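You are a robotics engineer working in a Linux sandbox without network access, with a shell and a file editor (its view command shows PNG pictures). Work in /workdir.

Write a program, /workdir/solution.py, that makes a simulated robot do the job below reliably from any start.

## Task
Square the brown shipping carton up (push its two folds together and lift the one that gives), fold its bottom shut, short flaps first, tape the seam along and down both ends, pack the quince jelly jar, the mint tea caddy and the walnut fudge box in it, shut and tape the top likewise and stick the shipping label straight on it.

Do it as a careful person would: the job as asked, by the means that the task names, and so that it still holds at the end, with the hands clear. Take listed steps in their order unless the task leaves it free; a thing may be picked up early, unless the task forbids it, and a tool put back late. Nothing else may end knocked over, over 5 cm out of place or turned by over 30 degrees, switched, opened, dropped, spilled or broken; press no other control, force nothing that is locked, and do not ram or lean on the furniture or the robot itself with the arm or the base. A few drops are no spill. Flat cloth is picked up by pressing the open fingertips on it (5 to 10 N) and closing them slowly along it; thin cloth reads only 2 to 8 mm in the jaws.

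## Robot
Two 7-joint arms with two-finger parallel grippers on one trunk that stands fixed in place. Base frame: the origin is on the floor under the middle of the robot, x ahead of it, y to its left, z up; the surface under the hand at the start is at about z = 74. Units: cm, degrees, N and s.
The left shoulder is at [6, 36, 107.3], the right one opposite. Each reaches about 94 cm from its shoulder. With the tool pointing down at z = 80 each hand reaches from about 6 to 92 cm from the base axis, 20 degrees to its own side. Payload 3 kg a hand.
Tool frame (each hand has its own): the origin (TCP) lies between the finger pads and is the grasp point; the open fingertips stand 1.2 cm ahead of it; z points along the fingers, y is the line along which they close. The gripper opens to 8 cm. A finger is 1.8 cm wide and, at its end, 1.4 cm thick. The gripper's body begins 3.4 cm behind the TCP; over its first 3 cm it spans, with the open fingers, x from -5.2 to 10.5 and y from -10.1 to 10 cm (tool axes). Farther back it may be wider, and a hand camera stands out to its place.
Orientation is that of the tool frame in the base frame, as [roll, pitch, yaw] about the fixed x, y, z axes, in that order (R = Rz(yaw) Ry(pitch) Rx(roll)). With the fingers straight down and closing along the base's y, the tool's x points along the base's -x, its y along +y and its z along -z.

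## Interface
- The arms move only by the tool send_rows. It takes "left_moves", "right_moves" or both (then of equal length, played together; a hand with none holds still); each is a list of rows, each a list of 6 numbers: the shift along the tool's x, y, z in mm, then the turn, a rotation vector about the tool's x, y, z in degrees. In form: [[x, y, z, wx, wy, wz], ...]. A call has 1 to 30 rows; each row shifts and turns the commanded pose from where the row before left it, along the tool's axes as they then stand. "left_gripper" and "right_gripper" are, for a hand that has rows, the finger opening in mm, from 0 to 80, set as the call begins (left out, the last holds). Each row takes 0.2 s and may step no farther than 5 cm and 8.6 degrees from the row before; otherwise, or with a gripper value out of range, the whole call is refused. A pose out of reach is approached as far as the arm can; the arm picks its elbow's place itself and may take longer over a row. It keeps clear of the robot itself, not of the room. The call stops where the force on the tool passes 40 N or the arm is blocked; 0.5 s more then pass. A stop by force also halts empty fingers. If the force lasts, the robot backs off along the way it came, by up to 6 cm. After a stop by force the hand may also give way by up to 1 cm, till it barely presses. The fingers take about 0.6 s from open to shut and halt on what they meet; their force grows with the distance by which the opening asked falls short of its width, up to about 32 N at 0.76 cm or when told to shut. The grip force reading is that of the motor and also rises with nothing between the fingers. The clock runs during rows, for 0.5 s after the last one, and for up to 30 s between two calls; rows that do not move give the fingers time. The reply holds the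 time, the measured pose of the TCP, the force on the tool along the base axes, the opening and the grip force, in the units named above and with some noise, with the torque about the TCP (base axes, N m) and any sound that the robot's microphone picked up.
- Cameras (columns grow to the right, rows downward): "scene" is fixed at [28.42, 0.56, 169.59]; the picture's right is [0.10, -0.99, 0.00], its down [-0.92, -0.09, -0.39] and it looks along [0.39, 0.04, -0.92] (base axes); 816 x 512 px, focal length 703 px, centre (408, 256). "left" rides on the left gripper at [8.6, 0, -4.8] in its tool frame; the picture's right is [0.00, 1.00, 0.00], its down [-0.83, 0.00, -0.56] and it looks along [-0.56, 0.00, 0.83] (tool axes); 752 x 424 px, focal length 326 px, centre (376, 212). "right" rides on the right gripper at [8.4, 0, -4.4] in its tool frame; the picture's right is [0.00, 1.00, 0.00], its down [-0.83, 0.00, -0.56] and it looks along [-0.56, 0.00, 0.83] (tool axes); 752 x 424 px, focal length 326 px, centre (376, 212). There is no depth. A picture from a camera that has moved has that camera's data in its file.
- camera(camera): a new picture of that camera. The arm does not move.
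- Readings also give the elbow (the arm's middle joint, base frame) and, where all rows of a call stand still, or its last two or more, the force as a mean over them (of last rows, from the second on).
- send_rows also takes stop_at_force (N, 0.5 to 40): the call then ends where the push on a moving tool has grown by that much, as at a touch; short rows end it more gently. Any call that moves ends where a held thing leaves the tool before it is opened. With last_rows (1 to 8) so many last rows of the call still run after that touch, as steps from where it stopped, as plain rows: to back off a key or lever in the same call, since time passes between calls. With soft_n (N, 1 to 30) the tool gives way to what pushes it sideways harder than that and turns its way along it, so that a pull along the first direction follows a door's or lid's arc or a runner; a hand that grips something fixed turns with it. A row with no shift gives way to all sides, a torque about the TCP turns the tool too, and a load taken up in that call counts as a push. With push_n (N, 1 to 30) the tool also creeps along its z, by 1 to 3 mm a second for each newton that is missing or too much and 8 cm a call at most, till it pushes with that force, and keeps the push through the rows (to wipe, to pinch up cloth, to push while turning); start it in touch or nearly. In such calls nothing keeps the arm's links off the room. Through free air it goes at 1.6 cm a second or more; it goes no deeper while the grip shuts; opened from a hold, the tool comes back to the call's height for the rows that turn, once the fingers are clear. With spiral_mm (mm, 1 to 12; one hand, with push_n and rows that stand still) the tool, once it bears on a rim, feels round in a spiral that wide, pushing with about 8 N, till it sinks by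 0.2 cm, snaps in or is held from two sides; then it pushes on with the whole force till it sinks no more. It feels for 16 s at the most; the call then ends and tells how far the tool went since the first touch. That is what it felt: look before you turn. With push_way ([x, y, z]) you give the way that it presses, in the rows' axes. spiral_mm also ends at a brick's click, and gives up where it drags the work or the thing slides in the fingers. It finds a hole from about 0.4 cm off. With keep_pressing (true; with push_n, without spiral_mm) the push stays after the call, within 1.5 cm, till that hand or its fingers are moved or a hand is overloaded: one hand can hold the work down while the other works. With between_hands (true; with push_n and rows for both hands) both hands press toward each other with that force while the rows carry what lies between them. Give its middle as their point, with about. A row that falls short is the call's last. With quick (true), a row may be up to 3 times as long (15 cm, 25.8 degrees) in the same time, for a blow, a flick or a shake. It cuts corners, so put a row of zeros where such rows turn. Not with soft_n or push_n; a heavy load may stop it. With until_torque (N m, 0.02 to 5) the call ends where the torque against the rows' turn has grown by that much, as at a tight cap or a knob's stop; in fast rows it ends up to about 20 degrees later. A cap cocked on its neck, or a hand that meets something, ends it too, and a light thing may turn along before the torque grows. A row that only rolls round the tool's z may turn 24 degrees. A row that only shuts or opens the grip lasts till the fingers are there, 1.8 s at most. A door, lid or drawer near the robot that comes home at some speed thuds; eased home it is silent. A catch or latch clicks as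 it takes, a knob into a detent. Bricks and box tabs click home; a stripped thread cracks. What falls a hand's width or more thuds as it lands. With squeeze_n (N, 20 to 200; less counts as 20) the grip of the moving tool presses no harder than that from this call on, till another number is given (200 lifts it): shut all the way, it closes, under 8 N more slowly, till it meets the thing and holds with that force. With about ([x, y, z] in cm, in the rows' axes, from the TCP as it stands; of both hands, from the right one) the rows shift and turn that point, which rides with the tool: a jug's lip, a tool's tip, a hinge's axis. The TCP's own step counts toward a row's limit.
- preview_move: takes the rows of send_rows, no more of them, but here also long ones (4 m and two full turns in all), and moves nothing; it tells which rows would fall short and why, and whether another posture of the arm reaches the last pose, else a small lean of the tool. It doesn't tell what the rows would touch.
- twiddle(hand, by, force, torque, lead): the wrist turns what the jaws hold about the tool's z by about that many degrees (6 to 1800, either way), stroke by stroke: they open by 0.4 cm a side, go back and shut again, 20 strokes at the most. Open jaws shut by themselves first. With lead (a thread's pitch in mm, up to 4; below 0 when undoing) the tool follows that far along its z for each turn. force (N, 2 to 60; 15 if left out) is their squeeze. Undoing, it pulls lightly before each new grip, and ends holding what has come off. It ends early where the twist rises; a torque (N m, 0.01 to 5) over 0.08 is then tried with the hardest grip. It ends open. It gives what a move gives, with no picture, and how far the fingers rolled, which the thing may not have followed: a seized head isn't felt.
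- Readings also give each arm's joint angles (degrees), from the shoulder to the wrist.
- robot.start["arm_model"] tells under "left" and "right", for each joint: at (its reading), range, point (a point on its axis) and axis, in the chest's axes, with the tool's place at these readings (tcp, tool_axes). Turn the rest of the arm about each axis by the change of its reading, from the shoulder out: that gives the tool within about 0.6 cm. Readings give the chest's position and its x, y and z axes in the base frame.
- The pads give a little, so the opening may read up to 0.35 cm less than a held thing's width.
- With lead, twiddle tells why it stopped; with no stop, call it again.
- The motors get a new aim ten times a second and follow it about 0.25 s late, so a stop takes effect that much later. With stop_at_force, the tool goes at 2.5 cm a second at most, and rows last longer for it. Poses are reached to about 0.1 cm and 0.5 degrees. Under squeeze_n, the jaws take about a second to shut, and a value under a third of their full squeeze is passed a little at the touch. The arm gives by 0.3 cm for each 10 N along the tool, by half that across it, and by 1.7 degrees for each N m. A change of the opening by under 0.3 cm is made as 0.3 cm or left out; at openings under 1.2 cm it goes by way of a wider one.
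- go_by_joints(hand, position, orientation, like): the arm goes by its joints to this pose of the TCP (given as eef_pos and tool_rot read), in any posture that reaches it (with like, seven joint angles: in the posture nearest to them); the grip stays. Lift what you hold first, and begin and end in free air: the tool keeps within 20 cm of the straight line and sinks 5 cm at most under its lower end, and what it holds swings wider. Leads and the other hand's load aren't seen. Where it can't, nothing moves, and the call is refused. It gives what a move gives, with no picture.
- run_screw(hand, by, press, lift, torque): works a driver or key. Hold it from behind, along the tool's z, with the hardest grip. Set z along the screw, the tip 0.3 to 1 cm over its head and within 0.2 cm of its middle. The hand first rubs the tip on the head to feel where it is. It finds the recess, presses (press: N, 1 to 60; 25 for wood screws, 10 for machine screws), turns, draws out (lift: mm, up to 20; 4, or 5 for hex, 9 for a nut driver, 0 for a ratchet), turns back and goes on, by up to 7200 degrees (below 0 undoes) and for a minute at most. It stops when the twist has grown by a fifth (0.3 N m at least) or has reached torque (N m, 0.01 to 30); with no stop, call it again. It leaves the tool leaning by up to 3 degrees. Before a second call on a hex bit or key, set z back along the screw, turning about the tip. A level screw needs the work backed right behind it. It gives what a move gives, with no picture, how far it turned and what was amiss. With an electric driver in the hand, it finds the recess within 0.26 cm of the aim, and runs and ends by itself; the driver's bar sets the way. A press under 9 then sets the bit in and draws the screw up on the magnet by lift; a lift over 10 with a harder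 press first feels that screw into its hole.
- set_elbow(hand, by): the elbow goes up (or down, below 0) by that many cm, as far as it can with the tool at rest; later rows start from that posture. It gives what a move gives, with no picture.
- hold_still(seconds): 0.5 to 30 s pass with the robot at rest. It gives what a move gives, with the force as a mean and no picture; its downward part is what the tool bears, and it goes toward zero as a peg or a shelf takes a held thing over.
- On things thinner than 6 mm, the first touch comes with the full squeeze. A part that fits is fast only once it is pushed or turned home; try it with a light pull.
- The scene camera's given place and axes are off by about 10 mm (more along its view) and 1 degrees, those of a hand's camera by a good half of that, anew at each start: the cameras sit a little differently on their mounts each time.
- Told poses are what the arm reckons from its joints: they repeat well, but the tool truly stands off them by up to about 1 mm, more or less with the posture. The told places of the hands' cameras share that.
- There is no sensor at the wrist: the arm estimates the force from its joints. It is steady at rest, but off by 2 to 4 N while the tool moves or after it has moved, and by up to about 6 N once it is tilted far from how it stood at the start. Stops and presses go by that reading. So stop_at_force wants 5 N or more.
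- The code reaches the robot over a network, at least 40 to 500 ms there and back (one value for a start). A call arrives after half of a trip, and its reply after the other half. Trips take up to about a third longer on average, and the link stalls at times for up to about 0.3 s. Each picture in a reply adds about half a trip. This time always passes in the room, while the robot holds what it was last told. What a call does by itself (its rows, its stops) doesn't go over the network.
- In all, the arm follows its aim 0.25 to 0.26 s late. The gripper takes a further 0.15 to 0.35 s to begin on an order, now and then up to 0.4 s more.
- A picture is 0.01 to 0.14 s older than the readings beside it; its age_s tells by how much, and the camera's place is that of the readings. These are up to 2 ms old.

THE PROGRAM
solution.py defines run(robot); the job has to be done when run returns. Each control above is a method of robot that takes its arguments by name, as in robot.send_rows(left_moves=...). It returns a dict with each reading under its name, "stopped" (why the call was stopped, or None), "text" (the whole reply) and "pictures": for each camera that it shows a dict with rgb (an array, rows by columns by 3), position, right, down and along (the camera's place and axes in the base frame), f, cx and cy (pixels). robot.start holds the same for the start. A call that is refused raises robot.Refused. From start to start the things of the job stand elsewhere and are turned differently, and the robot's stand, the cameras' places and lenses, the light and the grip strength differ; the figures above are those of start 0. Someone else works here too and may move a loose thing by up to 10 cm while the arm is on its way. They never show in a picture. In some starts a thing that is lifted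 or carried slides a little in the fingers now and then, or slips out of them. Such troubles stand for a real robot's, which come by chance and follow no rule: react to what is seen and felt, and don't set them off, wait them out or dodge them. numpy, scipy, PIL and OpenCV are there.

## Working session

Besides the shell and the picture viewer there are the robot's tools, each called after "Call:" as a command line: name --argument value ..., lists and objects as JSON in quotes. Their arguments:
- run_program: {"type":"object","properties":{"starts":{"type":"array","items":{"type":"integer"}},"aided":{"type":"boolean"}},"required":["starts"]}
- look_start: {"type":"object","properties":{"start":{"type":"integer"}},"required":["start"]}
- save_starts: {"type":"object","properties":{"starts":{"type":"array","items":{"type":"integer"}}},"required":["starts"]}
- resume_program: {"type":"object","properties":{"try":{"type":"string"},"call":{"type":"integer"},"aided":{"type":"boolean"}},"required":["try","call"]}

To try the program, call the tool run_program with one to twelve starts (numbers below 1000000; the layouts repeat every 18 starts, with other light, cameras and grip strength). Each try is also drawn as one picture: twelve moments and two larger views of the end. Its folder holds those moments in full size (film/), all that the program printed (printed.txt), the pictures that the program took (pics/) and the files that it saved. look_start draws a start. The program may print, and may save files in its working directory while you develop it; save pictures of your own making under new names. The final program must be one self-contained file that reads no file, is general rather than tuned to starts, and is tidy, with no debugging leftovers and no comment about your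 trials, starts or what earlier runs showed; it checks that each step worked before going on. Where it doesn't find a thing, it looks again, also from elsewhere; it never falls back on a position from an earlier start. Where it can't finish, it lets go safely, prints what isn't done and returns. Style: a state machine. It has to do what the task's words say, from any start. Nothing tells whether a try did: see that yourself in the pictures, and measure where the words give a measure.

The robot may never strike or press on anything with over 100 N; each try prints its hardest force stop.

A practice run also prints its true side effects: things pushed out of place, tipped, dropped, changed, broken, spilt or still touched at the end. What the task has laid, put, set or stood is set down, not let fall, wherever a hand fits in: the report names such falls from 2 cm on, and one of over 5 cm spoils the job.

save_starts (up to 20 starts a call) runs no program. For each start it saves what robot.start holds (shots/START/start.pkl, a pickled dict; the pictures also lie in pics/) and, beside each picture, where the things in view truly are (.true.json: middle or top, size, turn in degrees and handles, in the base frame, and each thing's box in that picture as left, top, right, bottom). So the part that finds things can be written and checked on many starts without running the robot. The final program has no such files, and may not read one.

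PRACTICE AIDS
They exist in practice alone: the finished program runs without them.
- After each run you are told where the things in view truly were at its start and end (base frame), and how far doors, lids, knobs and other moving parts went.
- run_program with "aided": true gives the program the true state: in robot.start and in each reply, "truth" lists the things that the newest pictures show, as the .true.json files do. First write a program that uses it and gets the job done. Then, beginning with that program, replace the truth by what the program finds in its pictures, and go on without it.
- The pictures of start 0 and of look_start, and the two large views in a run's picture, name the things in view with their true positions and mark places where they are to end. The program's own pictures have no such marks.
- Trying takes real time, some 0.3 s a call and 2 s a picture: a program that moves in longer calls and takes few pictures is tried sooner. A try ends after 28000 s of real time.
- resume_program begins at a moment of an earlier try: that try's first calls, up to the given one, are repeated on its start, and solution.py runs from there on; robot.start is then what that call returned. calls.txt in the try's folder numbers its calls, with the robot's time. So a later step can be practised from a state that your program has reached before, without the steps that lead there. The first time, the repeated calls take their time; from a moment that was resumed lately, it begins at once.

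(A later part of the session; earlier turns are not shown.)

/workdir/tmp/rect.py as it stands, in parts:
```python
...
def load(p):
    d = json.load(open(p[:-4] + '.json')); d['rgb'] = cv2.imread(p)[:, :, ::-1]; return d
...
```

```bash
cd /workdir; for f in q6 q7 l2 d1 kin; do echo "#### $f"; cat dev/$f.py; done; for f in logs vis; do echo "#### $f"; cat tmp/$f.py; done; grep -ln "arc\|notch" dev/*.py; head -c 2500 shots/0/pics/000_scene.true.json
```

```text
#### q6
def run(robot):
    b = resumed(robot); C0 = frame_at([59.15, 3.2, 79.2], 0); ROLLER[:] = [-17.0, -3.3, 0]
    for y, lean, x in ((0, -10, 11.5), (-5.1, -22, 11.5), (5.1, -10, 11.9)):
        C = shifted(C0, [0, y, 0]); out = []
        b.go(right=gun_pose(C, 14.5, 9, lean)); b.go(right=gun_pose(C, 14.5, -1.5, lean), step=1.5, hold=2); out.append('ready' + heard())
        for xx in (12.5, 12, x): b.go(right=gun_pose(C, xx, -1.5, lean), step=.3, hold=1); out.append('x%g %.0f%s' % (xx, b.last['right_ft_force'][0], heard()))
        for z in (-.5, .5, 1.5, 2.5, 3.5, 4.5): b.go(right=gun_pose(C, x, z, lean), step=.4); out.append('z%g %.0f%s' % (z, b.last['right_ft_force'][0], heard()))
        for xx, z in ((12.8, 5), (12.8, 7.5), (12.8, 10), (12.8, 12.5), (12.8, 15), (12.8, 18), (12.8, 21)): b.go(right=gun_pose(C, xx, z, lean), step=.6); out.append('up%g %.0f%s' % (z, b.last['right_ft_force'][2], heard()))
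        print(y, lean, '; '.join(out))
    b.go(right=pose([62, -25, 112], frame([0, 1, 0], [0, 0, 1])))
    b.go(left=shifted(b.cmd['left'], [0, 0, 14]), step=2); b.go(left=PARK['left'])
    b.note(robot.go_by_joints(hand='left', position=[52, 33, 108], orientation=[180, 0, 180], like=[-1.1, -15.6, 4.7, 133.7, 1.4, 62.0, 2.9])); b.cmd['left'] = b.at('left')
    G = lambda C, z: C @ pose([0, 5.3, z], rot([1, 0, 0], 39) @ DOWN)
    R = frame([0, 0, -1], [0, 1, 0])
    b.go(left=pose([68, -9, 100], R), lg=0); b.go(left=pose([68, -9, 81], R)); b.go(left=pose([68, 2, 81], R), step=1); b.go(left=pose([62, 11, 81], R), step=1)
    b.go(left=pose([62, 11, 100], R)); b.go(left=cam_pose([68, 32, 92], [62, 10, 79], [0, 0, 1]), lg=80); b.cam('left'); b.cam('scene')
#### q7
def run(robot):
    b = resumed(robot); C = frame_at([59.15, 3.2, 79.2], 0); ROLLER[:] = [-17.0, -3.3, 0]
    tape(b, C, None, .65)
    return_gun(b, pose([59.3, -44.1, 78.2], DOWN)); st(b, 'done'); print(gun_state(b), heard())
#### l2
def tip_pose(p, yaw, pitch):
    t = math.radians(pitch)
    return place(zrot(yaw) @ frame([math.sin(t), 0, -math.cos(t)], [0, -1, 0]), [0, 0, 1.2], p)
def lab(b, tag, cam='left'):
    b.cam(cam); t = b.truth['shipping label']
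    print(tag, *[v for k, v in t.items() if k not in ('name', 'size', 'box')], b.last['right_ft_force'], b.last['right_grip_width'], heard())
def run(robot):
    b = resumed(robot)
    b.go(right=pose([57.4, -45.0, 78.3], DOWN), step=.3); b.go(right=b.cmd['right'], hold=4, rg=45); b.go(right=shifted(b.cmd['right'], [0, 0, 16]))
    home(b, 'right'); C = see(b, 0); t = b.truth['shipping label']; e = np.array(t['centre']) - [5.7, 0, 0]
    b.go(left=cam_pose([62, 24, 93], [60, 0, 87], [0, 0, 1]), lg=80)
    P = tip_pose(e + [-3, 0, 14], 0, 52)
    b.note(robot.go_by_joints(hand='right', position=list(P[:3, 3]), orientation=list(Rot.from_matrix(P[:3, :3]).as_euler('xyz', degrees=True)), like=[-5, 25, 15, 123, -150, 30, 60])); b.cmd['right'] = b.at('right')
    b.go(right=tip_pose(e + [-2, 0, 0], 0, 52), rg=26, step=1.5); b.go(right=tip_pose(e + [1.5, 0, 0], 0, 52), step=.5)
    b.go(right=tip_pose(e + [1.6, 0, 1.0], 0, 52), rg=0, step=.25, hold=4); lab(b, 'shut', 'scene')
    b.go(right=tip_pose(e + [3.0, 0, 4], 0, 52), step=.5); lab(b, 'peel', 'scene')
    b.go(right=tip_pose(e + [5.0, 0, 8], 0, 52), step=.5); lab(b, 'peel', 'scene')
    b.go(right=tip_pose(e + [4, 0, 14], 0, 52), step=1); lab(b, 'free', 'scene'); print(b.truth['label feeder']['centre'])
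    Q = lambda x, h, pitch: C @ tip_pose([x, -3.6, 5.3 + h], 0, pitch)
    b.go(right=Q(-2.4, 12, 62), step=1.5); lab(b, 'over')
    for x, h, pitch in ((-2.4, 6.5, 62), (-2.6, 5.2, 62), (-3.2, 3.8, 60), (-3.6, 2.6, 54), (-3.8, 2.0, 48)):
        b.go(right=Q(x, h, pitch), step=.4, turn=2); lab(b, 'lay %g' % h)
    b.go(right=b.cmd['right'], rg=12, hold=4); lab(b, 'open')
    for x, h in ((-5.5, 2.0), (-8, 2.0), (-10, 5)): b.go(right=Q(x, h, 48), step=.3); lab(b, 'out %g' % x)
    b.go(right=Q(-10, 16, 48)); b.cam('scene'); b.show()
#### d1
import pickle
LOG = []
def snap(b, c, tag):
    p = b.cam(c); d = {k: v for k, v in p.items() if k != 'rgb'}
    d['png'] = cv2.imencode('.png', p['rgb'])[1].tobytes(); d['tag'] = tag; d['cam'] = c
    d['tool'] = b.at(c) if c != 'scene' else None; d['truth'] = b.last['truth']; LOG.append(d)
def aim(eye, target, heading):
    return cam_pose(eye, target, [math.cos(math.radians(heading)), math.sin(math.radians(heading)), 1])
def sight(eye, target, heading):
    """heading: base direction of the picture's up."""
    return aim(eye, target, heading)
VIEWS = [
    (([44, 26, 122], [74, 12, 74], -10), ([44, -26, 122], [74, -12, 74], 10)),
    (([58, 42, 118], [76, 8, 74], -70), ([58, -42, 118], [76, -8, 74], 70)),
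    (([42, 20, 110], [90, 14, 78], 25), ([42, -20, 110], [90, -14, 78], -25)),
    (([58, 24, 118], [68, 18, 74], -25), ([58, -24, 118], [68, -18, 74], 25)),
]
def run(robot):
    b = Bot(robot)
    b.go(**{h: pose([52, s * 30, 114], DOWN) for h, s in (('left', 1), ('right', -1))})
    for i, (l, r) in enumerate(VIEWS):
        b.go(left=sight(*l), right=sight(*r), hold=1); snap(b, 'left', f'cal{i}'); snap(b, 'right', f'cal{i}')
        print(i, *[np.round(gap(b.at(h), b.cmd[h]), 1) for h in ('left', 'right')], end=' ')
    T = b.truth; gun = T['red tape gun']; a = math.radians(gun['yaw'])
    u = np.array([math.cos(a), math.sin(a), 0]); v = np.array([-u[1], u[0], 0])
    p = np.array(gun['centre']) - 3.1 * u - 1.7 * v; p[2] = 78.2
    along = rot([1, 0, 0], 12) @ zrot(-90) @ DOWN
    top = lambda n, h: np.r_[T[n]['centre'][:2], T[n]['foot_top_z'][1] + h]
    e = top('shipping label', 0) - [5.7, 0, 0]
    b.go(left=pose(top('quince jelly jar', 10), along), right=pose(p + [0, 0, 16], frame([0, 0, -1], -u)), hold=1); snap(b, 'left', 'jar'); snap(b, 'right', 'gun')
    b.go(left=pose(top('mint tea caddy', 10), zrot(-20) @ DOWN), right=pose(e + [0, 0, 14], DOWN), hold=1); snap(b, 'left', 'caddy'); snap(b, 'right', 'label')
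    b.go(left=pose(top('walnut fudge box', 12), zrot(T['walnut fudge box']['yaw'] - 90) @ along), hold=1); snap(b, 'left', 'fudge')
    pickle.dump(LOG, open('log.pkl', 'wb')); print(b.last['t'])
#### kin
import pickle, math, numpy as np
from scipy.spatial.transform import Rotation as Rot
exec(open('/workdir/dev/lib0.py').read())
_d = pickle.load(open('/workdir/shots/0/start.pkl', 'rb'))
CHEST = np.array(_d['chest position'])
def _rod(a, t):
    K = np.array([[0, -a[2], a[1]], [a[2], 0, -a[0]], [-a[1], a[0], 0]])
    return np.eye(3) + math.sin(t) * K + (1 - math.cos(t)) * K @ K
class Arm:
    def __init__(s, h):
        m = _d['arm_model'][h]; s.h = h
        s.q0 = np.array(m['at']); s.rng = np.array(m['range'])
        s.P = np.array(m['point']) + CHEST; s.A = np.array([unit(a) for a in m['axis']])
        U, _, V = np.linalg.svd(np.array(m['tool_axes']).T)
        s.T0 = pose(np.array(m['tcp']) + CHEST, U @ V)
    def fk(s, q):
        R = np.eye(3); t = np.zeros(3); P = []; A = []
        for i in range(7):
            P.append(R @ s.P[i] + t); A.append(R @ s.A[i])
            Ri = _rod(s.A[i], math.radians(q[i] - s.q0[i]))
            t = R @ (s.P[i] - Ri @ s.P[i]) + t; R = R @ Ri
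        return pose(R @ s.T0[:3, 3] + t, R @ s.T0[:3, :3]), np.array(P), np.array(A)
    def ik(s, T, q, it=80, pull=0.0):
        q = np.array(q, float); mid = s.rng.mean(1); half = (s.rng[:, 1] - s.rng[:, 0]) / 2
        for k in range(it):
            F, P, A = s.fk(q)
            e = np.r_[(T[:3, 3] - F[:3, 3]) / 30, Rot.from_matrix(T[:3, :3] @ F[:3, :3].T).as_rotvec()]
            if np.linalg.norm(e) < 1e-3 and (k > 10 or not pull): break
            J = np.vstack([np.cross(A, F[:3, 3] - P).T / 30, A.T])
            W = np.ones(7)
            for _ in range(2):
                Jw = J * W; Ji = Jw.T @ np.linalg.inv(Jw @ Jw.T + 1e-4 * np.eye(6))
                x = (q - mid) / half
                dq = W * (Ji @ e + (np.eye(7) - Ji @ Jw) @ (-pull * x ** 9))
                dq = np.degrees(dq); dq *= min(1, 15 / (np.abs(dq).max() + 1e-9))
                bad = (q + dq < s.rng[:, 0]) | (q + dq > s.rng[:, 1])
                if not bad.any(): break
                W[bad] = 0.02
            q = np.clip(q + dq, s.rng[:, 0], s.rng[:, 1])
        F = s.fk(q)[0]
        return q, gap(F, T)
    def track(s, Ts, q, pull=0.2):
        out = []; T0 = s.fk(q)[0]
        for T in Ts:
            d, a = gap(T0, T); n = max(1, math.ceil(d / 4), math.ceil(a / 8))
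            for k in range(n): q, e = s.ik(between(T0, T, (k + 1) / n), q, 25, pull)
            out.append((q, e)); T0 = T
        return out
    def margin(s, q): return np.minimum(q - s.rng[:, 0], s.rng[:, 1] - q).min()
LA, RA = Arm('left'), Arm('right')
#### logs
import pickle, cv2, numpy as np, glob
def read(path):
    L = pickle.load(open(path + '/log.pkl', 'rb'))
    for d in L:
        if 'png' in d: d['rgb'] = cv2.imdecode(np.frombuffer(d['png'], np.uint8), 1)
    return L
def sheet(ims, cols, scale, out='/workdir/tmp/m.png', labels=None):
    ims = [cv2.resize(i, None, fx=scale, fy=scale, interpolation=cv2.INTER_AREA if scale < 1 else cv2.INTER_CUBIC)[:, :, ::-1].copy() for i in ims]
    h = max(i.shape[0] for i in ims); w = max(i.shape[1] for i in ims)
    M = np.zeros((h * -(-len(ims) // cols), w * cols, 3), np.uint8)
    for k, i in enumerate(ims):
        if labels: cv2.putText(i, str(labels[k]), (3, 12), 0, .42, (0, 255, 255))
        M[k // cols * h:k // cols * h + i.shape[0], k % cols * w:k % cols * w + i.shape[1]] = i
    cv2.imwrite(out, M)
#### vis
import sys, time; sys.path.insert(0,'/workdir/tmp')
from logs import *
import glob
for f in sorted(glob.glob('/workdir/src/[a-c]*.py')): exec(open(f).read())
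MM=pickle.load(open('/workdir/tmp/mounts.pkl','rb'))
def ortho(v,F,rx,ry,k,step=1):
    A,B=np.meshgrid(np.arange(*rx,1/k),np.arange(*ry,1/k))
    uv=v.project(apply(F,np.dstack([A,B,0*A]))).astype(np.float32)
    im=cv2.remap(v.rgb,uv[...,0],uv[...,1],cv2.INTER_CUBIC)
    im=np.uint8(255*(im/255)**.75)
    for x in range(math.ceil(rx[0]),math.ceil(rx[1])):
        for y in range(math.ceil(ry[0]),math.ceil(ry[1])):
            if x%step==0 and y%step==0: cv2.circle(im,(int((x-rx[0])*k),int((y-ry[0])*k)),1 if x%5 or y%5 else 2,(0,255,255) if x or y else (255,0,255),-1)
    return im
dev/e2.py
dev/e3.py
dev/e5.py
dev/e6.py
dev/e7.py
dev/s1.py
dev/s2.py
{"time_s": 0.0, "things": [{"name": "brown shipping carton", "centre": [64.2, 11.5, 74.2], "size": [22.0, 10.1, 0.4], "yaw": -90.0, "tilt": 0, "foot_top_z": [74.0, 74.3]}, {"name": "quince jelly jar", "centre": [81.8, 33.3, 78.7], "size": [5.4, 5.4, 7.1], "yaw": 83.0, "tilt": 0, "foot_top_z": [75.2, 82.3], "box": [181, 122, 228, 176]}, {"name": "brown shipping carton inside", "top": [59.7, 11.5, 81.8], "size": [20.8, 13.8], "yaw": -90.0}, {"name": "mint tea caddy", "centre": [72.4, 34.5, 78.9], "size": [5.2, 5.2, 7.5], "yaw": 83.0, "tilt": 0, "foot_top_z": [75.2, 82.7], "box": [157, 176, 207, 232]}, {"name": "walnut fudge box", "centre": [62.9, 35.7, 77.2], "size": [7.5, 4.6, 4.0], "yaw": 83.0, "tilt": 0, "foot_top_z": [75.2, 79.2], "box": [128, 248, 198, 295]}, {"name": "shipping label", "centre": [70.7, -21.8, 82.7], "size": [7.6, 11.4, 0.0], "yaw": -86.0, "tilt": 0, "foot_top_z": [82.6, 82.8], "box": [555, 212, 617, 279]}, {"name": "label feeder", "centre": [73.3, -21.6, 78.9], "size": [12.0, 11.8, 7.5], "yaw": -86.0, "tilt": 0, "foot_top_z": [75.2, 82.7], "box": [528, 195, 560, 276]}, {"name": "brown shipping carton back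 wall", "centre": [64.2, -3.5, 75.1], "moves": "turns", "axis": [-1.0, 0.0, 0.0], "pivot": [64.2, -14.5, 74.9], "now": 178.0, "shut_open": [90.0, 0.0], "box": [361, 251, 522, 334]}, {"name": "brown shipping carton back top flap", "centre": [73.1, -3.5, 75.1], "handles": [[76.1, -3.5, 75.1]], "moves": "turns", "axis": [0.0, 1.0, 0.0], "pivot": [69.3, -3.5, 75.1], "now": 0.0, "shut_open": [90.0, 0.0], "box": [372, 205, 521, 265]}, {"name": "red tape gun", "centre": [63.2, -34.8, 78.1], "size": [30.7, 12.5, 5.8], "yaw": 4.0, "tilt": 0, "foot_top_z": [75.2, 81.0], "handles": [[54.0, -37.2, 78.1]], "box": [618, 203, 714, 427]}, {"name": "brown shipping carton back bottom flap", "centre": [55.3, -3.5, 75.1], "handles": [[52.3, -7.1, 75.1]], "moves": "turns", "axis": [0.0, -1.0, 0.0], "pivot": [59.1, -3.5, 75.1], "now": 0.0, "shut_open": [90.0, 0.0], "box": [358, 318, 518, 387]}, {"name": "mailing board", "centre": [64.3, -29.5, 74.6], "size": [27.5, 33.0, 1.2], "yaw": -86.0, "tilt": 0, "foot_top_z": [74.0, 75.2], "box": [522, 202, 743, 428]}, {"name": "brown shipping carton left bottom flap", "centre": [55.7, 15.0, 74.8], "handles": [[52.7, 12.6, 74.9]], "moves": "turns", "axis": [0.0, -1.0, 0.03], "pivot": [59.5, 15.0, 74.8], "now": 0.0, "shut_open": [90.0, 0.0], "box": [249, 307, 360, 369]}, {"name": "gift board", "centre": [72.4, 34.5, 74.
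```

View /workdir/start0/pics/000_scene.png

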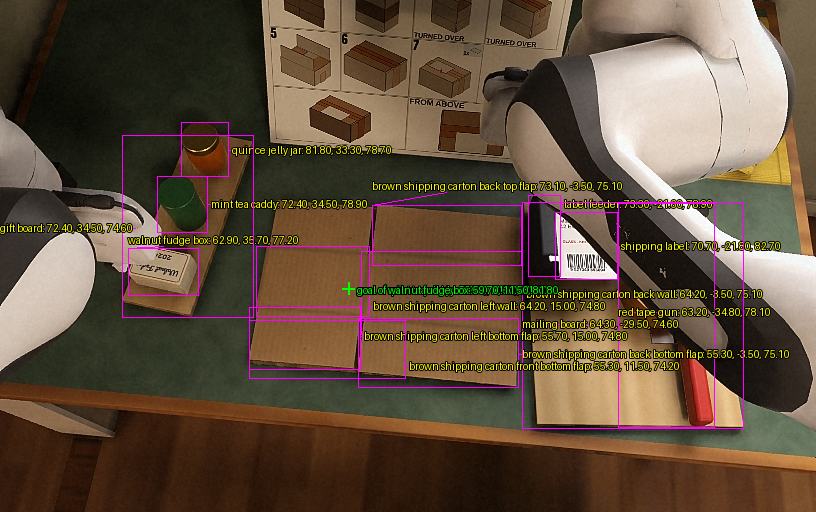

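```bash
cd /workdir; python3 -c "
import json
d=json.load(open('shots/0/pics/000_scene.true.json'))
for t in d['things']: print({k:v for k,v in t.items() if k not in('box',)})
" | sed 's/brown shipping carton/C/' | cut -c1-220; for f in t1 t2 t3 t4 t5 t6 g1 g2 f8 l1 q4 q5; do echo "#### $f"; cat dev/$f.py; done | head -150; ls runs | tail -45 | tr '\n' ' '
```

```text
{'name': 'C', 'centre': [64.2, 11.5, 74.2], 'size': [22.0, 10.1, 0.4], 'yaw': -90.0, 'tilt': 0, 'foot_top_z': [74.0, 74.3]}
{'name': 'quince jelly jar', 'centre': [81.8, 33.3, 78.7], 'size': [5.4, 5.4, 7.1], 'yaw': 83.0, 'tilt': 0, 'foot_top_z': [75.2, 82.3]}
{'name': 'C inside', 'top': [59.7, 11.5, 81.8], 'size': [20.8, 13.8], 'yaw': -90.0}
{'name': 'mint tea caddy', 'centre': [72.4, 34.5, 78.9], 'size': [5.2, 5.2, 7.5], 'yaw': 83.0, 'tilt': 0, 'foot_top_z': [75.2, 82.7]}
{'name': 'walnut fudge box', 'centre': [62.9, 35.7, 77.2], 'size': [7.5, 4.6, 4.0], 'yaw': 83.0, 'tilt': 0, 'foot_top_z': [75.2, 79.2]}
{'name': 'shipping label', 'centre': [70.7, -21.8, 82.7], 'size': [7.6, 11.4, 0.0], 'yaw': -86.0, 'tilt': 0, 'foot_top_z': [82.6, 82.8]}
{'name': 'label feeder', 'centre': [73.3, -21.6, 78.9], 'size': [12.0, 11.8, 7.5], 'yaw': -86.0, 'tilt': 0, 'foot_top_z': [75.2, 82.7]}
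{'name': 'C back wall', 'centre': [64.2, -3.5, 75.1], 'moves': 'turns', 'axis': [-1.0, 0.0, 0.0], 'pivot': [64.2, -14.5, 74.9], 'now': 178.0, 'shut_open': [90.0, 0.0]}
{'name': 'C back top flap', 'centre': [73.1, -3.5, 75.1], 'handles': [[76.1, -3.5, 75.1]], 'moves': 'turns', 'axis': [0.0, 1.0, 0.0], 'pivot': [69.3, -3.5, 75.1], 'now': 0.0, 'shut_open': [90.0, 0.0]}
{'name': 'red tape gun', 'centre': [63.2, -34.8, 78.1], 'size': [30.7, 12.5, 5.8], 'yaw': 4.0, 'tilt': 0, 'foot_top_z': [75.2, 81.0], 'handles': [[54.0, -37.2, 78.1]]}
{'name': 'C back bottom flap', 'centre': [55.3, -3.5, 75.1], 'handles': [[52.3, -7.1, 75.1]], 'moves': 'turns', 'axis': [0.0, -1.0, 0.0], 'pivot': [59.1, -3.5, 75.1], 'now': 0.0, 'shut_open': [90.0, 0.0]}
{'name': 'mailing board', 'centre': [64.3, -29.5, 74.6], 'size': [27.5, 33.0, 1.2], 'yaw': -86.0, 'tilt': 0, 'foot_top_z': [74.0, 75.2]}
{'name': 'C left bottom flap', 'centre': [55.7, 15.0, 74.8], 'handles': [[52.7, 12.6, 74.9]], 'moves': 'turns', 'axis': [0.0, -1.0, 0.03], 'pivot': [59.5, 15.0, 74.8], 'now': 0.0, 'shut_open': [90.0, 0.0]}
{'name': 'gift board', 'centre': [72.4, 34.5, 74.6], 'size': [10.0, 29.0, 1.2], 'yaw': 83.0, 'tilt': 0, 'foot_top_z': [74.0, 75.2]}
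{'name': 'C left wall', 'centre': [64.2, 15.0, 74.8], 'moves': 'turns', 'axis': [-1.0, 0.0, 0.0], 'pivot': [64.2, 7.5, 74.9], 'now': 2.0, 'shut_open': [90.0, 0.0]}
{'name': 'C front bottom flap', 'centre': [55.3, 11.5, 74.2], 'handles': [[52.3, 15.1, 74.2]], 'moves': 'turns', 'axis': [0.0, 1.0, 0.0], 'pivot': [59.1, 11.5, 74.2], 'now': 0.0, 'shut_open': [90.0, 0.0]}
#### t1
def run(robot):
    b = resumed(robot); C = see(b, 0)
    take_gun(b)
    b.go(left=hold_pose(C, -8, 14), lg=40); b.go(left=hold_pose(C, -8, 6.2), step=.8)
    b.go(left=hold_pose(C, -8, 5.3 - .5), step=.3); b.cam('scene'); tb(b, 'hold'); b.show()
    b.go(right=gun_pose(C, 14.5, 9, -4)); b.show(); b.go(right=gun_pose(C, 14.5, -1, -4), step=1.5); b.cam('scene'); tb(b, 'ready')
    for x in (12.4, 12.0, 11.6):
        b.go(right=gun_pose(C, x, -1, -4), step=.3, hold=3); b.cam('scene'); tb(b, 'press %g' % x)
    for z in (1, 3, 5):
        b.go(right=gun_pose(C, x, z, -4), step=.4); b.cam('scene'); tb(b, 'up %g' % z)
    for a in (30, 60, 90):
        t = math.radians(a)
        b.go(right=gun_pose(C, 11.3 + .4 * math.cos(t), 5.2 + .7 * math.sin(t), -4), step=.3); b.cam('scene'); tb(b, 'corner %g' % a)
    for x in (8, 4, 0):
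        b.go(right=gun_pose(C, x, 5.9, 0), step=.5); b.cam('scene'); tb(b, 'top %g' % x)
    b.cam('left'); b.cam('right')
#### t2
def run(robot):
    b = resumed(robot); C = see(b, 0); tb(b, 'ready')
    for x in (13.0, 12.7, 12.4):
        b.go(right=gun_pose(C, x, -1, -2), step=.3, hold=3); tb(b, 'press %g' % x)
    for z in (2, 5):
        b.go(right=gun_pose(C, x, z, -2), step=.4, hold=3); tb(b, 'up %g' % z)
    for x, z in ((12.2, 6), (11.5, 6.8), (10.3, 7.0), (10.0, 6.5), (10, 6.1)):
        b.go(right=gun_pose(C, x, z, -2), step=.3, hold=3); tb(b, 'corner %g %g' % (x, z))
    for x in (7, 3, -1):
        b.go(right=gun_pose(C, x, z, -6), step=.5, hold=3); b.cam('scene'); tb(b, 'top %g' % x)
    b.go(left=shifted(b.cmd['left'], [-2, 0, 4]), step=.6); b.cam('scene'); tb(b, 'left off')
    b.go(left=shifted(b.cmd['left'], [0, 22, 8]))
    b.go(left=cam_pose([66, 24, 104], [66, 3, 90], [0, 1, -1])); b.cam('left'); b.cam('right'); b.cam('scene')
#### t3
def run(robot):
    b = resumed(robot); C = see(b, 0); tb(b, 'ready')
    b.go(left=cam_pose([80, 24, 97], [70, 3, 88], [0, 1, -1])); b.cam('left'); b.show()
    b.go(left=cam_pose([66, 24, 104], [66, 3, 90], [0, 1, -1]))
    b.go(right=gun_pose(C, -4, 6.15, 0), step=.5); tb(b, 'top')
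    b.go(left=side_hold(C, 7, 5.5, 10), lg=0); b.go(left=side_hold(C, 7, 5.5, 4.7), step=.5); tb(b, 'hold'); b.show()
    for x, z, l in ((-8, 6.2, 10), (-11.35, 6.25, 25), (-11.35, 6.25, 40)):
        b.go(right=gun_pose(C, x, z, l), step=.5, turn=3, hold=3); b.cam('scene'); tb(b, 'top %g' % x)
    for a, l in ((30, 48), (60, 56), (90, 62)):
        t = math.radians(a)
        b.go(right=gun_pose(C, -11.35 - .9 * math.sin(t), 5.28 + .9 * math.cos(t), l), step=.3, turn=2, hold=3); tb(b, 'corner %g' % a)
    for z in (2, -1):
        b.go(right=gun_pose(C, -12.25, z, 62), step=.4, hold=3); b.cam('scene'); tb(b, 'down %g' % z)
    b.show()
#### t4
def run(robot):
    b = resumed(robot); C = see(b, 0)
    take_gun(b)
    b.go(left=hold_pose(C, -8, 14), lg=40); b.go(left=hold_pose(C, -8, 6.2), step=.8)
    b.go(left=hold_pose(C, -8, 5.3 - .9), step=.3); tb(b, 'hold')
    b.go(right=gun_pose(C, 14.5, 9, -10)); b.go(right=gun_pose(C, 14.5, -1.5, -10), step=1.5, hold=2); tb(b, 'ready')
    for x in (12.9, 12.6, 12.3, 12.0, 11.7, 11.4):
        b.go(right=gun_pose(C, x, -1.5, -10), step=.3, hold=3); tb(b, 'press %g' % x)
    for z in (0, 1.5, 3, 4.5):
        b.go(right=gun_pose(C, x, z, -10), step=.4); tb(b, 'up %g' % z)
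    b.cam('right'); b.cam('scene'); print(gun_state(b))
#### t5
def run(robot):
    b = resumed(robot); C = frame_at([59.45, 3.1, 86.6], -1); R0 = np.array([-18.21, -3.5, 0])
    def fix():
        a = handle_line(b); print('handle', np.round(a, 2)); return a
    fix(); b.cmd['right'] = b.at('right')
    b.go(right=shifted(b.cmd['right'], [1.2, 0, .6]), step=.3); b.go(right=shifted(b.cmd['right'], [0, 0, 2.5]), step=.4); tb(b, 'off')
    a = fix(); b.cam('scene'); print(gun_state(b)); ROLLER[:] = R0
    b.go(right=gun_pose(C, 9.2, 7.6, -6), step=.4, turn=1); tb(b, 'over')
    b.go(right=gun_pose(C, 9.2, 5, -6), step=.2, stop_at_force=6); tb(b, 'land')
    for k in range(3):
        T = b.cmd['right']; press_rows(b, [T] * 3 + [shifted(T, [-.4 * i, 0, 0]) for i in range(1, 9)], [0, 0, -1], 9); tb(b, 'top')
    b.go(left=shifted(b.cmd['left'], [-2, 0, 4]), step=.6); b.go(left=pose([50, 28, 108], DOWN)); fix()
    for k in range(3):
        T = b.cmd['right']; press_rows(b, [T] * 3 + [shifted(T, [-.4 * i, 0, 0]) for i in range(1, 9)], [0, 0, -1], 9); tb(b, 'top')
    b.go(right=shifted(b.cmd['right'], [0, 0, 1.2]), step=.4); fix(); b.cam('scene'); print(gun_state(b))
    C = see(b, 0); C[1, 3] = 3.1 - .0; C = frame_at(C[:3, 3], -1)
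    b.go(right=gun_pose(C, -12, 7.3, 45), step=.6, turn=4); tb(b, 'round')
    b.go(left=pose([65, 2.3, 100], DOWN), lg=50); b.go(left=pose([65, 2.3, 93.8], DOWN), step=1); b.go(left=pose([65, 2.3, 92.5], DOWN), step=.3); tb(b, 'hold'); b.show()
    b.go(right=gun_pose(C, -14, 6, 65), step=.6, turn=4); b.go(right=gun_pose(C, -14, 4.2, 80), step=.6, turn=4); fix(); tb(b, 'ready')
    b.go(right=gun_pose(C, -11, 4.2, 80), step=.2, stop_at_force=5); tb(b, 'touch')
    T = shifted(b.cmd['right'], [.3, 0, 0]); b.go(right=T, hold=3); tb(b, 'press')
    for k in range(1, 5):
        b.go(right=shifted(T, [0, 0, -1.4 * k]), step=.35); tb(b, 'down')
    fix(); b.cam('scene'); print(gun_state(b))
#### t6
def run(robot):
    b = resumed(robot); C = frame_at([59.35, 2.45, 86.6], 1); ROLLER[:] = [-19.1, -3.4, 0]
    def fix():
        a = handle_line(b); print('handle', np.round(a, 2)); return a
    b.go(right=gun_pose(C, -12, 7.5, 45), step=.6, turn=4); tb(b, 'round')
    b.go(left=pose([65, 2.3, 100], DOWN), lg=50); b.go(left=pose([65, 2.3, 93.8], DOWN), step=1); b.go(left=pose([65, 2.3, 92.5], DOWN), step=.3); tb(b, 'hold'); b.show()
    b.go(right=gun_pose(C, -14, 6, 65), step=.6, turn=4); b.go(right=gun_pose(C, -14, 4.2, 80), step=.6, turn=4); fix(); tb(b, 'ready')
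    T = b.cmd['right']; press_rows(b, [T] * 8, [1, 0, 0], 7); tb(b, 'press')
    for k in range(1, 5):
        T = b.cmd['right']; press_rows(b, [shifted(T, [0, 0, -.35 * i]) for i in range(1, 5)], [1, 0, 0], 7); tb(b, 'down')
    fix(); b.cam('scene'); print(gun_state(b)); b.show()
    P = (np.linalg.inv(C) @ b.cmd['right'] @ np.r_[ROLLER, 1])[:3]; print(P)
    for l in (70, 60, 50, 42, 36):
        b.go(right=gun_pose(C, P[0], P[2], l), turn=2.5, hold=2); tb(b, 'lean %g' % l)
    for d in (1, 2, 4, 7):
        b.go(right=gun_pose(C, P[0] - d, P[2], l), step=.4); tb(b, 'away %g' % d)
    b.go(right=gun_pose(C, P[0] - 7, 20, 0)); b.go(right=gun_pose(C, 0, 20, 0) @ pose([0, 0, -25], np.eye(3))); tb(b, 'gone')
    b.go(left=shifted(b.cmd['left'], [0, 0, 8])); b.go(left=pose([40, 8, 100], rot([0, 1, 0], -20) @ DOWN)); b.cam('left'); b.cam('scene')
#### g1
ROLLER = np.array([-18.0, -3.0, 0.0])
def run(robot):
    b = Bot(robot)
    g = b.truth['red tape gun']; a = math.radians(g['yaw'])
    u = np.array([math.cos(a), math.sin(a), 0]); v = np.array([-u[1], u[0], 0])
    p = np.array(g['centre']) - 5.2 * u - 1.75 * v; p[2] = 78.2
    R = frame([0, 0, -1], -u)
    b.go(right=pose(p + [0, 0, 12], R), left=pose([55, 30, 105], DOWN), rg=50)
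    b.go(right=pose(p, R), step=1.5); b.cam('right')
    b.go(right=pose(p, R), hold=4, rg=0); print(b.last['right_grip_width'], b.last['right_gripper_force'], b.last['right_ft_force'], gun_state(b))
    b.go(right=pose(p + [0, 0, 3], R), step=.5, hold=3); print(b.last['right_ft_force'], b.last['right_wrist_torque'], gun_state(b))
    b.go(right=pose(p + [0, 0, 24], R), step=2, hold=3); print(b.last['right_ft_force'], b.last['right_wrist_torque'], gun_state(b))
    b.cam('right')
    b.go(right=pose([62, -15, 104], frame([0, 1, 0], [-1, 0, 0])), turn=5); b.show()
    b.go(right=pose([68, 0, 100], frame([0, 1, 0], [0, 0, 1])), turn=5, hold=3); b.show(); print(gun_state(b))
    b.go(left=cam_pose([62, 22, 90], [66, 0, 80], [0, -1, 0])); b.show()
    b.cam('left'); b.cam('scene'); b.cam('right')
#### g2
ROLLER = np.array([-19.4, -2.9, 0])
def st(b, tag):
    L = b.last
    print(tag, 'R', L['right_eef_pos'], 'F', L['right_ft_force'], 'T', L['right_wrist_torque'], 'C', carton_state(b)[:26], [l for l in L['text'].split('\n') if 'sound' in l or 'hear' in l], others(b))
def run(robot):
    b = resumed(robot)
    R0 = frame([0, 1, 0], [0, 0, 1])
    b.go(left=pose([55, 30, 105], DOWN))
    for y, n in ((8, 0), (1, 25), (-6, -30)):
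        R = rot([0, 1, 0], n) @ R0
        b.go(right=place(R, ROLLER, [72, y, 80]), hold=2); st(b, 'above')
        b.go(right=place(R, ROLLER, [72, y, 74]), step=.4, stop_at_force=6); st(b, 'touch')
        T = shifted(b.cmd['right'], [0, 0, -.9])
        b.go(right=T, hold=3); st(b, 'press')
        b.go(right=shifted(T, [-12, 0, 0]), step=.5); st(b, 'pull')
        b.go(right=shifted(T, [-12, 0, 4]), step=.5); st(b, 'lift')
        b.cam('scene')
    b.go(right=shifted(T, [-12, -15, 15]), step=2); st(b, 'away')
    b.cam('scene')
#### f8
def run(robot):
    b = resumed(robot); b.cam('scene')
    a = np.array([0.015, 1, 0]); c = np.array([62.7, 11.4, 89.5])
    half = 7.85 - .6
    b.go(**clamp_pose(c + [0, 0, 14], a, UP, 15, 10), lg=45, rg=45)
    for t, al in ((0, 10), (0, 13), (0, 15), (0, 17), (0, 19), (0, 22), (-90, 20), (-90, 27), (-60, 27), (-30, 18), (-30, 22), (40, 18), (40, 24)):
        o = rot(a, t) @ UP
        b.go(**clamp_pose(c, a, o, 9, al), step=2)
        b.go(**clamp_pose(c, a, o, half, al), step=.4, hold=1)
031_start0 032_start0 033_start0 034_start0 035_start0 036_start0 037_start0 038_start0 039_start0 040_start0 041_start0 042_start0 043_start0 044_start0 045_start0 046_start0 047_start0 048_start0 049_start0 050_start0 051_start0 052_start0 053_start0 054_start0 055_start0 056_start0 057_start0 058_start0 059_start0 060_start0 061_start0 062_start0 063_start0 064_start0 065_start17 065_start3 065_start4 066_start0 066_start14 066_start17 066_start2 066_start3 066_start4 066_start7 066_start8 
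```

```bash
cd /workdir; for r in 024 056 057 058 061 062 064; do echo "## $r"; cut -c1-170 runs/${r}_start0/printed.txt | tail -22; done; ls runs/062_start0
```

```text
## 024
dragged C[57.4,13.1,74.2] y-90 t0 W -,-,2 B 0,-,0,- T 0,-,0,- |L 52.0,33.0,108.0 F -1.1,-0.3,0.8 |R 52.0,-33.1,108.0 F 1.0,1.3,-2.0
 t 19.2 | l [57.47, 25.68, 92.02] [-179.9, 0.2, -89.9] F[-0.7, -0.6, 1.3] w3.99 q[-0.1, 9.0, 11.4, 132.0, -3.2, 39.2, 103.8] | r [56.41, -14.61, 90.01] [179.8, -0.3, -89.
down C[57.4,13.1,74.2] y-90 t0 W -,178,2 B 0,-,0,0 T 0,-,0,0 |L 57.4,25.8,75.5 F 0.1,0.3,-0.1 |R 56.4,-14.6,75.3 F 1.9,-0.2,1.9
push C[57.4,13.1,74.2] y-90 t0 W -,178,2 B 0,-,0,0 T 0,-,0,0 |L 57.4,25.0,75.5 F -0.3,1.4,0.0 |R 56.5,-13.8,75.3 F 0.2,0.2,-0.9
load C[57.5,13.1,74.2] y-90 t0 W -,178,2 B 0,-,0,0 T 0,-,0,0 |L 57.5,25.0,75.5 F -1.4,26.8,3.9 |R 56.5,-13.7,75.3 F -2.0,-25.3,4.0
arc 3 C[57.5,13.1,74.2] y-90 t0 W -,178,2 B 0,-,0,0 T 0,-,0,0 |L 57.5,24.9,75.7 F -0.4,28.8,0.0 |R 56.5,-13.8,75.3 F 1.0,-24.3,1.7
arc 5 C[57.5,13.1,74.6] y-90 t2 W -,176,3 B 0,-,0,0 T 0,-,0,0 |L 57.5,24.9,76.4 F 0.6,28.6,-0.1 |R 56.5,-13.8,75.3 F 0.4,-24.7,1.4
arc 7 C[57.5,13.1,75.0] y-90 t4 W -,174,5 B 0,-,0,0 T 0,-,0,0 |L 57.5,24.9,77.1 F -0.3,29.5,1.4 |R 56.5,-13.8,75.3 F 0.3,-24.9,1.8
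arc 10 C[57.5,13.2,75.5] y-90 t7 W -,171,8 B 0,-,0,0 T 0,-,0,0 |L 57.5,24.9,78.2 F 0.2,22.7,1.4 |R 56.5,-13.7,75.3 F -0.1,-23.1,2.1
arc 16 C[57.5,13.1,76.6] y-90 t13 W -,165,14 B 0,-,0,0 T 0,-,0,0 |L 57.5,24.6,80.3 F -0.5,18.9,1.7 |R 56.5,-13.6,75.3 F -0.1,-20.4,1.1
arc 24 C[57.5,13.0,78.0] y-90 t20 W -,158,21 B 0,-,0,0 T 0,-,0,0 |L 57.5,24.1,83.1 F 0.5,14.5,3.0 |R 56.5,-13.3,75.3 F 0.1,-15.4,-0.5
arc 35 C[57.5,12.2,79.9] y-90 t31 W -,147,32 B 0,-,0,0 T 0,-,0,0 |L 57.5,22.4,86.8 F -0.8,14.9,5.4 |R 56.5,-13.3,75.3 F -0.5,-15.8,0.3
arc 45 C[57.6,11.2,81.4] y-90 t41 W -,136,43 B 0,-,0,0 T 0,-,0,0 |L 57.6,20.2,89.9 F -0.7,12.5,8.1 |R 56.5,-13.3,75.3 F 0.0,-14.6,-0.2
arc 52 C[57.6,10.3,82.4] y-90 t48 W -,129,50 B 0,-,0,0 T 0,-,0,0 |L 57.6,18.3,91.9 F -2.5,16.4,11.0 |R 56.5,-13.3,75.3 F -0.7,-14.1,-0.8
## 056
off FL -0.4,2.0,21.9 |roller 12.6,-0.1,7.4 F 2.4,3.4,-3.4 w 2.21 
handle (-63.66779262315046, np.float64(10.119759175028788), 1.5138149176745392)
over FL -0.5,2.2,22.4 |roller 9.1,-0.1,7.5 F 2.6,1.2,-2.4 w 2.21 
land FL -0.6,2.7,5.9 |roller 9.0,0.1,6.1 F 0.8,1.9,4.0 w 2.21 
top FL -0.3,2.2,4.5 |roller -0.6,0.1,6.0 F 4.1,-1.5,4.9 w 2.21 
left off C[59.2,-4.5,79.2] y180 t90 W 89,90,89 B 89,-,90,- T 89,89,40,88 F -1.3,-1.4,-1.2 | 3.0,-0.6,5.5
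top FL -0.7,-0.8,-1.0 |roller -10.3,0.2,6.2 F 2.8,0.3,5.1 w 2.21 
handle (-46.87219699437597, np.float64(4.758001242066914), 4.440892098500626e-16)
edge C[59.2,-4.5,79.2] y180 t90 W 89,90,89 B 89,-,90,- T 87,88,40,63 F -0.6,-0.6,-0.6 | 1.7,1.3,-1.3
round FL 0.7,-0.7,-0.3 |roller -11.9,-0.3,7.2 F 3.7,1.4,-4.1 w 2.21 
hold FL -0.2,0.5,7.8 |roller -11.8,-0.4,7.3 F 1.3,1.1,-1.8 w 2.21 
ready FL 0.0,0.0,6.7 |roller -13.8,-0.4,3.9 F 0.6,2.5,-2.1 w 2.21 
 t 879.3 | l [64.92, 3.21, 86.3] [-179.6, 0.5, -179.7] F[0.0, 0.0, 6.7] w4.98 q[161.9, -57.3, -120.4, 94.9, -55.6, 61.3, 59.2] | r [28.28, 2.89, 91.19] [90.8, -14.7, 179.
press FL 0.8,0.0,6.4 |roller -10.8,-0.1,3.6 F -4.4,2.3,-1.0 w 2.21 
down FL 2.3,-0.2,6.5 |roller -10.1,0.1,-2.1 F -4.4,4.1,-0.5 w 2.21 
 t 887.0 | l [65.03, 3.23, 86.33] [-179.5, 0.7, -179.7] F[2.3, -0.2, 6.5] w5.02 q[161.9, -57.4, -120.4, 94.8, -55.7, 61.2, 59.1] | r [32.06, 2.95, 85.47] [90.6, -15.7, -1
back FL 2.1,0.4,6.6 |roller -11.6,-0.5,-1.8 F 3.4,-0.1,-3.3 w 2.21 
up FL -1.0,-0.2,-1.4 |roller -14.2,-0.5,7.3 F 2.3,2.5,-3.6 w 2.21 
up FL -1.3,-0.5,-0.2 |roller -7.7,-0.6,12.5 F 2.7,0.7,-1.1 w 2.21 
side FL -0.6,-0.1,0.2 |roller -4.3,-22.7,17.5 F 0.2,2.4,-2.1 w 2.21 
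done C[58.9,-6.1,79.2] y172 t90 W 89,90,- B -,-,-,- T 86,85,40,39 F -0.8,-0.2,-0.5 | -1.3,1.8,0.3
{'centre': [61.7, -43.1, 78.1], 'yaw': -1.0, 'tilt': 0, 'foot_top_z': [75.2, 81.0], 'handles': [[52.3, -44.6, 78.1]]} 
## 057
78.2 3.6 pushed [0. 0. 0.] rel [-3.4 -1.6  0.1] 0.0 2.21
   lifted [-3.3 -1.7  0.3] 3 [83.4, 90.5] [1.8, 2.0, -3.6] [-0.36, 0.41, -0.14]
77.8 3.6 pushed [0. 0. 0.] rel [-3.3 -1.7 -0.3] 0.0 2.21
   lifted [-3.2 -1.7 -0.1] 0 [84.1, 90.0] [1.6, 2.4, -5.1] [-0.46, 0.39, -0.08]
78.6 3.6 pushed [0. 0. 0.] rel [-3.4 -1.7  0.5] 0.0 2.21
   lifted [-3.2 -1.8  0.8] 0 [84.1, 90.0] [1.4, 1.7, -4.0] [-0.24, 0.48, -0.04]
78.2 1.2 pushed [0. 0. 0.] rel [-5.8 -1.7  0.1] 0.0 2.21
   lifted [-5.4 -1.8  1.3] 10 [80.4, 91.7] [0.7, 2.2, -4.4] [-0.32, 0.47, -0.12]
## 058
over FL -0.6,4.1,23.1 |roller 9.1,-0.0,7.5 F 3.1,1.1,-2.7 w 2.21 
land FL -0.4,2.5,3.0 |roller 9.0,-0.0,6.7 F 1.2,-0.4,1.9 w 2.21  rip
top FL 0.7,1.0,0.8 |roller -0.7,-0.1,6.7 F 2.5,-0.5,5.7 w 2.21  rip, rip, rip
left off C[59.2,-4.5,79.2] y-180 t90 W 89,90,89 B -,-,-,- T 90,90,90,90 F -0.8,-0.3,-0.1 | 0.3,0.4,5.4
top FL -1.1,-0.2,0.5 |roller -10.3,-0.0,6.7 F 3.2,1.8,5.8 w 2.21  rip, rip, rip
edge C[59.2,-4.5,79.2] y-180 t90 W 89,90,89 B -,-,-,- T 90,90,90,90 F -1.1,-0.1,0.7 | 1.6,1.0,-2.3
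round FL -1.2,0.6,1.7 |roller -11.9,-0.0,7.2 F 4.6,0.7,-1.4 w 2.21 
hold FL -1.6,-0.7,1.2 |roller -11.9,-0.0,7.2 F 3.4,2.8,-2.5 w 2.21 
ready FL -0.7,-0.2,-0.3 |roller -13.8,-0.2,3.9 F 1.3,0.8,-1.5 w 2.21 
 t 864.0 | l [64.93, 3.16, 85.87] [-179.8, 0.6, -179.7] F[-0.7, -0.2, -0.3] w5.05 q[162.2, -57.6, -120.8, 94.7, -56.0, 61.1, 59.3] | r [29.73, 3.1, 90.6] [90.2, -14.7, 17
SHORT []
press FL -0.8,-0.2,-0.2 |roller -10.4,-0.1,3.9 F 0.6,1.3,-2.3 w 2.21  rip
SHORT []
down FL -0.8,-0.3,-0.2 |roller -6.0,-0.1,-1.8 F 0.9,-0.4,-1.9 w 2.21 
 t 871.7 | l [64.92, 3.16, 85.87] [-179.8, 0.6, -179.7] F[-0.8, -0.3, -0.2] w5.05 q[162.2, -57.6, -120.8, 94.7, -56.0, 61.1, 59.3] | r [37.59, 3.17, 84.88] [90.4, -14.7, 
back FL -0.8,-0.3,-0.2 |roller -7.9,-0.2,-1.7 F 2.3,0.6,-2.8 w 2.21 
up FL -0.1,-0.9,-0.4 |roller -14.5,-0.1,7.1 F 3.9,1.7,-4.8 w 2.21  snap
up FL -0.7,0.4,-0.5 |roller -7.9,-0.1,12.2 F 1.2,0.7,-3.4 w 2.21 
side FL -0.5,0.8,0.2 |roller -4.0,-22.0,17.0 F 2.1,2.6,-3.4 w 2.21 
STOP stopped in row 15 (right hand): the force on the tool passed its limit at 4
done C[66.0,-4.5,79.2] y180 t90 W 89,90,- B -,-,-,- T 90,90,90,90 F 0.7,-0.5,0.3 | 1.7,2.7,-0.4
{'centre': [62.8, -43.1, 78.1], 'yaw': 3.0, 'tilt': 0, 'foot_top_z': [75.2, 81.0], 'handles': [[53.5, -45.3, 78.1]]} 
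## 061
press FL -0.8,3.8,23.3 |roller 12.3,-0.0,0.6 F 7.8,1.5,-1.6 w 2.21  rip
up FL -0.2,3.8,22.7 |roller 12.2,-0.1,4.6 F 6.3,0.7,-3.8 w 2.24  rip, rip
over FL 0.1,3.7,22.4 |roller 10.3,-0.0,7.6 F 4.0,2.4,-2.6 w 2.21 
land FL 0.2,2.9,2.5 |roller 10.3,-0.0,6.7 F 2.2,0.7,-1.0 w 2.21  rip
top FL 0.9,1.5,0.6 |roller -0.3,-0.0,6.7 F 2.8,1.1,5.1 w 2.21  rip, rip, rip
top FL -1.2,-1.0,0.8 |roller -11.1,-0.0,6.6 F 4.5,0.7,-0.2 w 2.21  rip, rip, rip
round FL -0.8,0.0,0.7 |roller -11.8,0.0,7.4 F 3.9,2.9,-4.0 w 2.21 
hold FL -4.4,3.5,12.1 |roller -11.8,0.1,7.5 F 1.5,1.3,-1.2 w 2.21 
ready FL -4.7,3.2,12.5 |roller -13.3,0.1,4.3 F 3.0,2.4,-3.3 w 2.21 
press FL 2.1,0.4,10.1 |roller -12.0,0.2,3.9 F -5.4,2.4,-2.3 w 2.21  rip
down FL 3.6,-0.1,9.4 |roller -11.9,0.2,0.3 F -8.1,-0.1,-2.0 w 2.21  rip, rip, snap, rip
back FL 2.7,0.4,10.0 |roller -13.3,0.1,0.7 F 2.9,3.3,-0.8 w 2.21 
up FL -0.3,-0.3,-1.9 |roller -14.6,-0.1,8.4 F 1.3,1.0,-3.5 w 2.21 
up FL -0.1,0.2,-1.2 |roller -11.5,-0.1,14.6 F 1.2,1.7,-3.2 w 2.21  snap
None [1.1, 4.3, -2.0]
[ 0.2 -0.1  0.1]
done C[59.9,-4.6,79.2] y-180 t90 W 89,90,- B -,-,-,- T 90,90,90,90 F -0.4,0.6,-0.2 | 0.5,3.6,1.1
{'centre': [60.6, -43.4, 78.1], 'yaw': 0.0, 'tilt': 0, 'foot_top_z': [75.2, 81.0], 'handles': [[51.3, -45.0, 78.1]]} 
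## 062
 t 910.0 | l [62.12, -17.23, 96.98] [179.9, 22.1, 102.7] F[-1.7, 0.9, -0.9] w7.99 q[23.6, 39.8, 23.0, 85.0, -1.9, 39.6, -36.7] | r [60.23, -30.29, 97.48] [-128.0, -0.2, -
around {'centre': [69.9, -30.3, 82.7], 'yaw': -90.0, 'tilt': 0, 'foot_top_z': [82.6, 82.8]} [-0.3, 4.2, 2.2] 2.57 
shut {'centre': [70.1, -30.3, 83.6], 'yaw': -90.0, 'tilt': 0, 'foot_top_z': [82.7, 84.5]} [-3.2, 4.8, 19.9] 0.23 
lift {'centre': [69.0, -30.3, 83.9], 'yaw': -90.0, 'tilt': 2, 'foot_top_z': [82.7, 85.2]} [-0.1, 3.0, 1.1] 0.03 
lift {'centre': [68.0, -30.3, 85.2], 'yaw': -90.0, 'tilt': 26, 'foot_top_z': [82.7, 87.8]} [-0.8, 2.4, 0.3] 0.03 
lift {'centre': [64.9, -30.3, 87.6], 'yaw': -90.0, 'tilt': 49, 'foot_top_z': [83.4, 91.7]} [0.9, 3.6, -1.1] 0.03 
lift {'centre': [61.8, -30.3, 92.5], 'yaw': -90.0, 'tilt': 50, 'foot_top_z': [88.4, 96.7]} [-0.2, 2.1, 0.6] 0.03 
 t 925.6 | l [62.13, -17.23, 96.99] [179.9, 22.1, 102.7] F[-1.7, 0.9, -0.5] w7.99 q[23.6, 39.7, 23.0, 85.1, -1.8, 39.6, -36.7] | r [58.28, -30.28, 96.38] [-128.1, 0.2, -8
## 064
shut [70.3, -30.2, 83.8] -90.0 0 [82.7, 84.9] [1.9, 6.1, 9.7] 0.03 
peel [71.2, -30.2, 85.1] -90.0 25 [82.7, 87.5] [-2.4, 4.0, 1.3] 0.03 
peel [72.1, -30.2, 87.4] -90.0 50 [83.2, 91.6] [0.1, 1.9, 0.0] 0.03 
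free [71.1, -30.1, 93.4] -90.0 50 [89.3, 97.5] [0.2, 3.3, 0.1] 0.03 
[72.6, -30.2, 78.9]
over [60.9, -0.5, 93.5] -90.0 42 [90.0, 97.1] [-1.0, 2.9, 1.7] 0.03 
lay 6.5 [60.8, -0.5, 88.0] -90.0 42 [84.5, 91.5] [1.1, 4.0, 2.5] 0.03 
lay 5.2 [61.0, -0.5, 87.4] -90.0 33 [84.4, 90.4] [-1.3, 3.0, 5.0] 0.03 
lay 3.8 [60.8, -0.5, 86.7] -90.0 23 [84.4, 88.9] [-2.5, 5.5, 4.9] 0.03 
lay 2.6 [60.6, -0.5, 86.1] -90.0 16 [84.4, 87.8] [-0.9, 3.5, 2.8] 0.03 
lay 2 [60.4, -0.5, 85.8] -90.0 2 [84.4, 87.2] [-0.8, 4.4, 1.3] 0.03 
open [60.2, -0.5, 85.6] -90.0 4 [84.4, 86.8] [-0.9, 4.8, 1.3] 1.22 
out -5.5 [59.9, -0.5, 84.5] -90.0 0 [84.4, 84.6] [-0.7, 3.8, 1.1] 1.22 
out -8 [59.9, -0.5, 84.5] -90.0 0 [84.4, 84.6] [1.3, 3.7, 0.4] 1.22 
out -10 [59.9, -0.5, 84.5] -90.0 0 [84.4, 84.6] [1.0, 3.3, 0.3] 1.22 
 t 946.8 | l [61.14, 14.7, 95.26] [-180.0, 41.9, 85.2] F[-1.5, 0.2, -1.0] w7.99 q[10.2, 16.2, 1.8, 119.4, 54.7, 53.6, -120.5] | r [48.86, -0.52, 101.29] [-132.2, -0.1, -9
calls.txt
film
film.png
pics
printed.txt
solution.py
```

```bash
cd /workdir; for r in 035 036 037 038 039 040; do echo "## $r"; grep -E "heard|half|clamped|snap" runs/${r}_start0/printed.txt | sed 's/C\[.*FL/FL/' | cut -c1-150 | tail -14; done; grep -l "snap" runs/*/printed.txt; tail -5 runs/060_start0/printed.txt | cut -c1-600
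```

```text
## 035
## 036
## 037
## 038
## 039
## 040
up 1 FL -1.4,2.1,5.7 |roller 71.8,2.9,87.5 F 5.2,0.1,-2.7 heard: rip
up 3 FL -2.0,2.3,5.9 |roller 71.8,2.9,89.5 F 6.1,0.9,-4.1 heard: rip
up 5 FL -1.7,2.1,5.9 |roller 71.8,2.9,91.6 F 6.1,1.7,-2.3 heard: rip
corner 60 FL -0.9,1.8,5.4 |roller 71.2,3.0,92.5 F 5.0,3.8,-0.1 heard: rip
top 0 FL -1.6,1.1,4.9 |roller 60.2,3.4,93.0 F 4.7,-0.2,13.3 heard: rip
runs/041_start0/printed.txt
runs/044_start0/printed.txt
runs/050_start0/printed.txt
runs/051_start0/printed.txt
runs/058_start0/printed.txt
runs/060_start0/printed.txt
runs/061_start0/printed.txt
0 -10 ready; x12.5 2; x12 6 rip; x11.5 7; z-0.5 6 rip; z0.5 6 snap, rip; z1.5 5; z2.5 8 rip; z3.5 7; z4.5 7 rip; up5 -3; up7.5 -3; up10 -3; up12.5 -6; up15 -3 snap; up18 -2; up21 -3
-5.1 -22 ready; x12.5 5; x12 9; x11.5 8; z-0.5 6; z0.5 7; z1.5 8; z2.5 7; z3.5 8; z4.5 6; up5 -3; up7.5 -2; up10 -2; up12.5 -5; up15 -3; up18 -3; up21 -3
5.1 -10 ready; x12.5 5; x12 7; x11.9 7; z-0.5 6; z0.5 5; z1.5 5; z2.5 6; z3.5 7; z4.5 7; up5 -2; up7.5 -3; up10 -3; up12.5 -3; up15 -3; up18 -3; up21 -4
```

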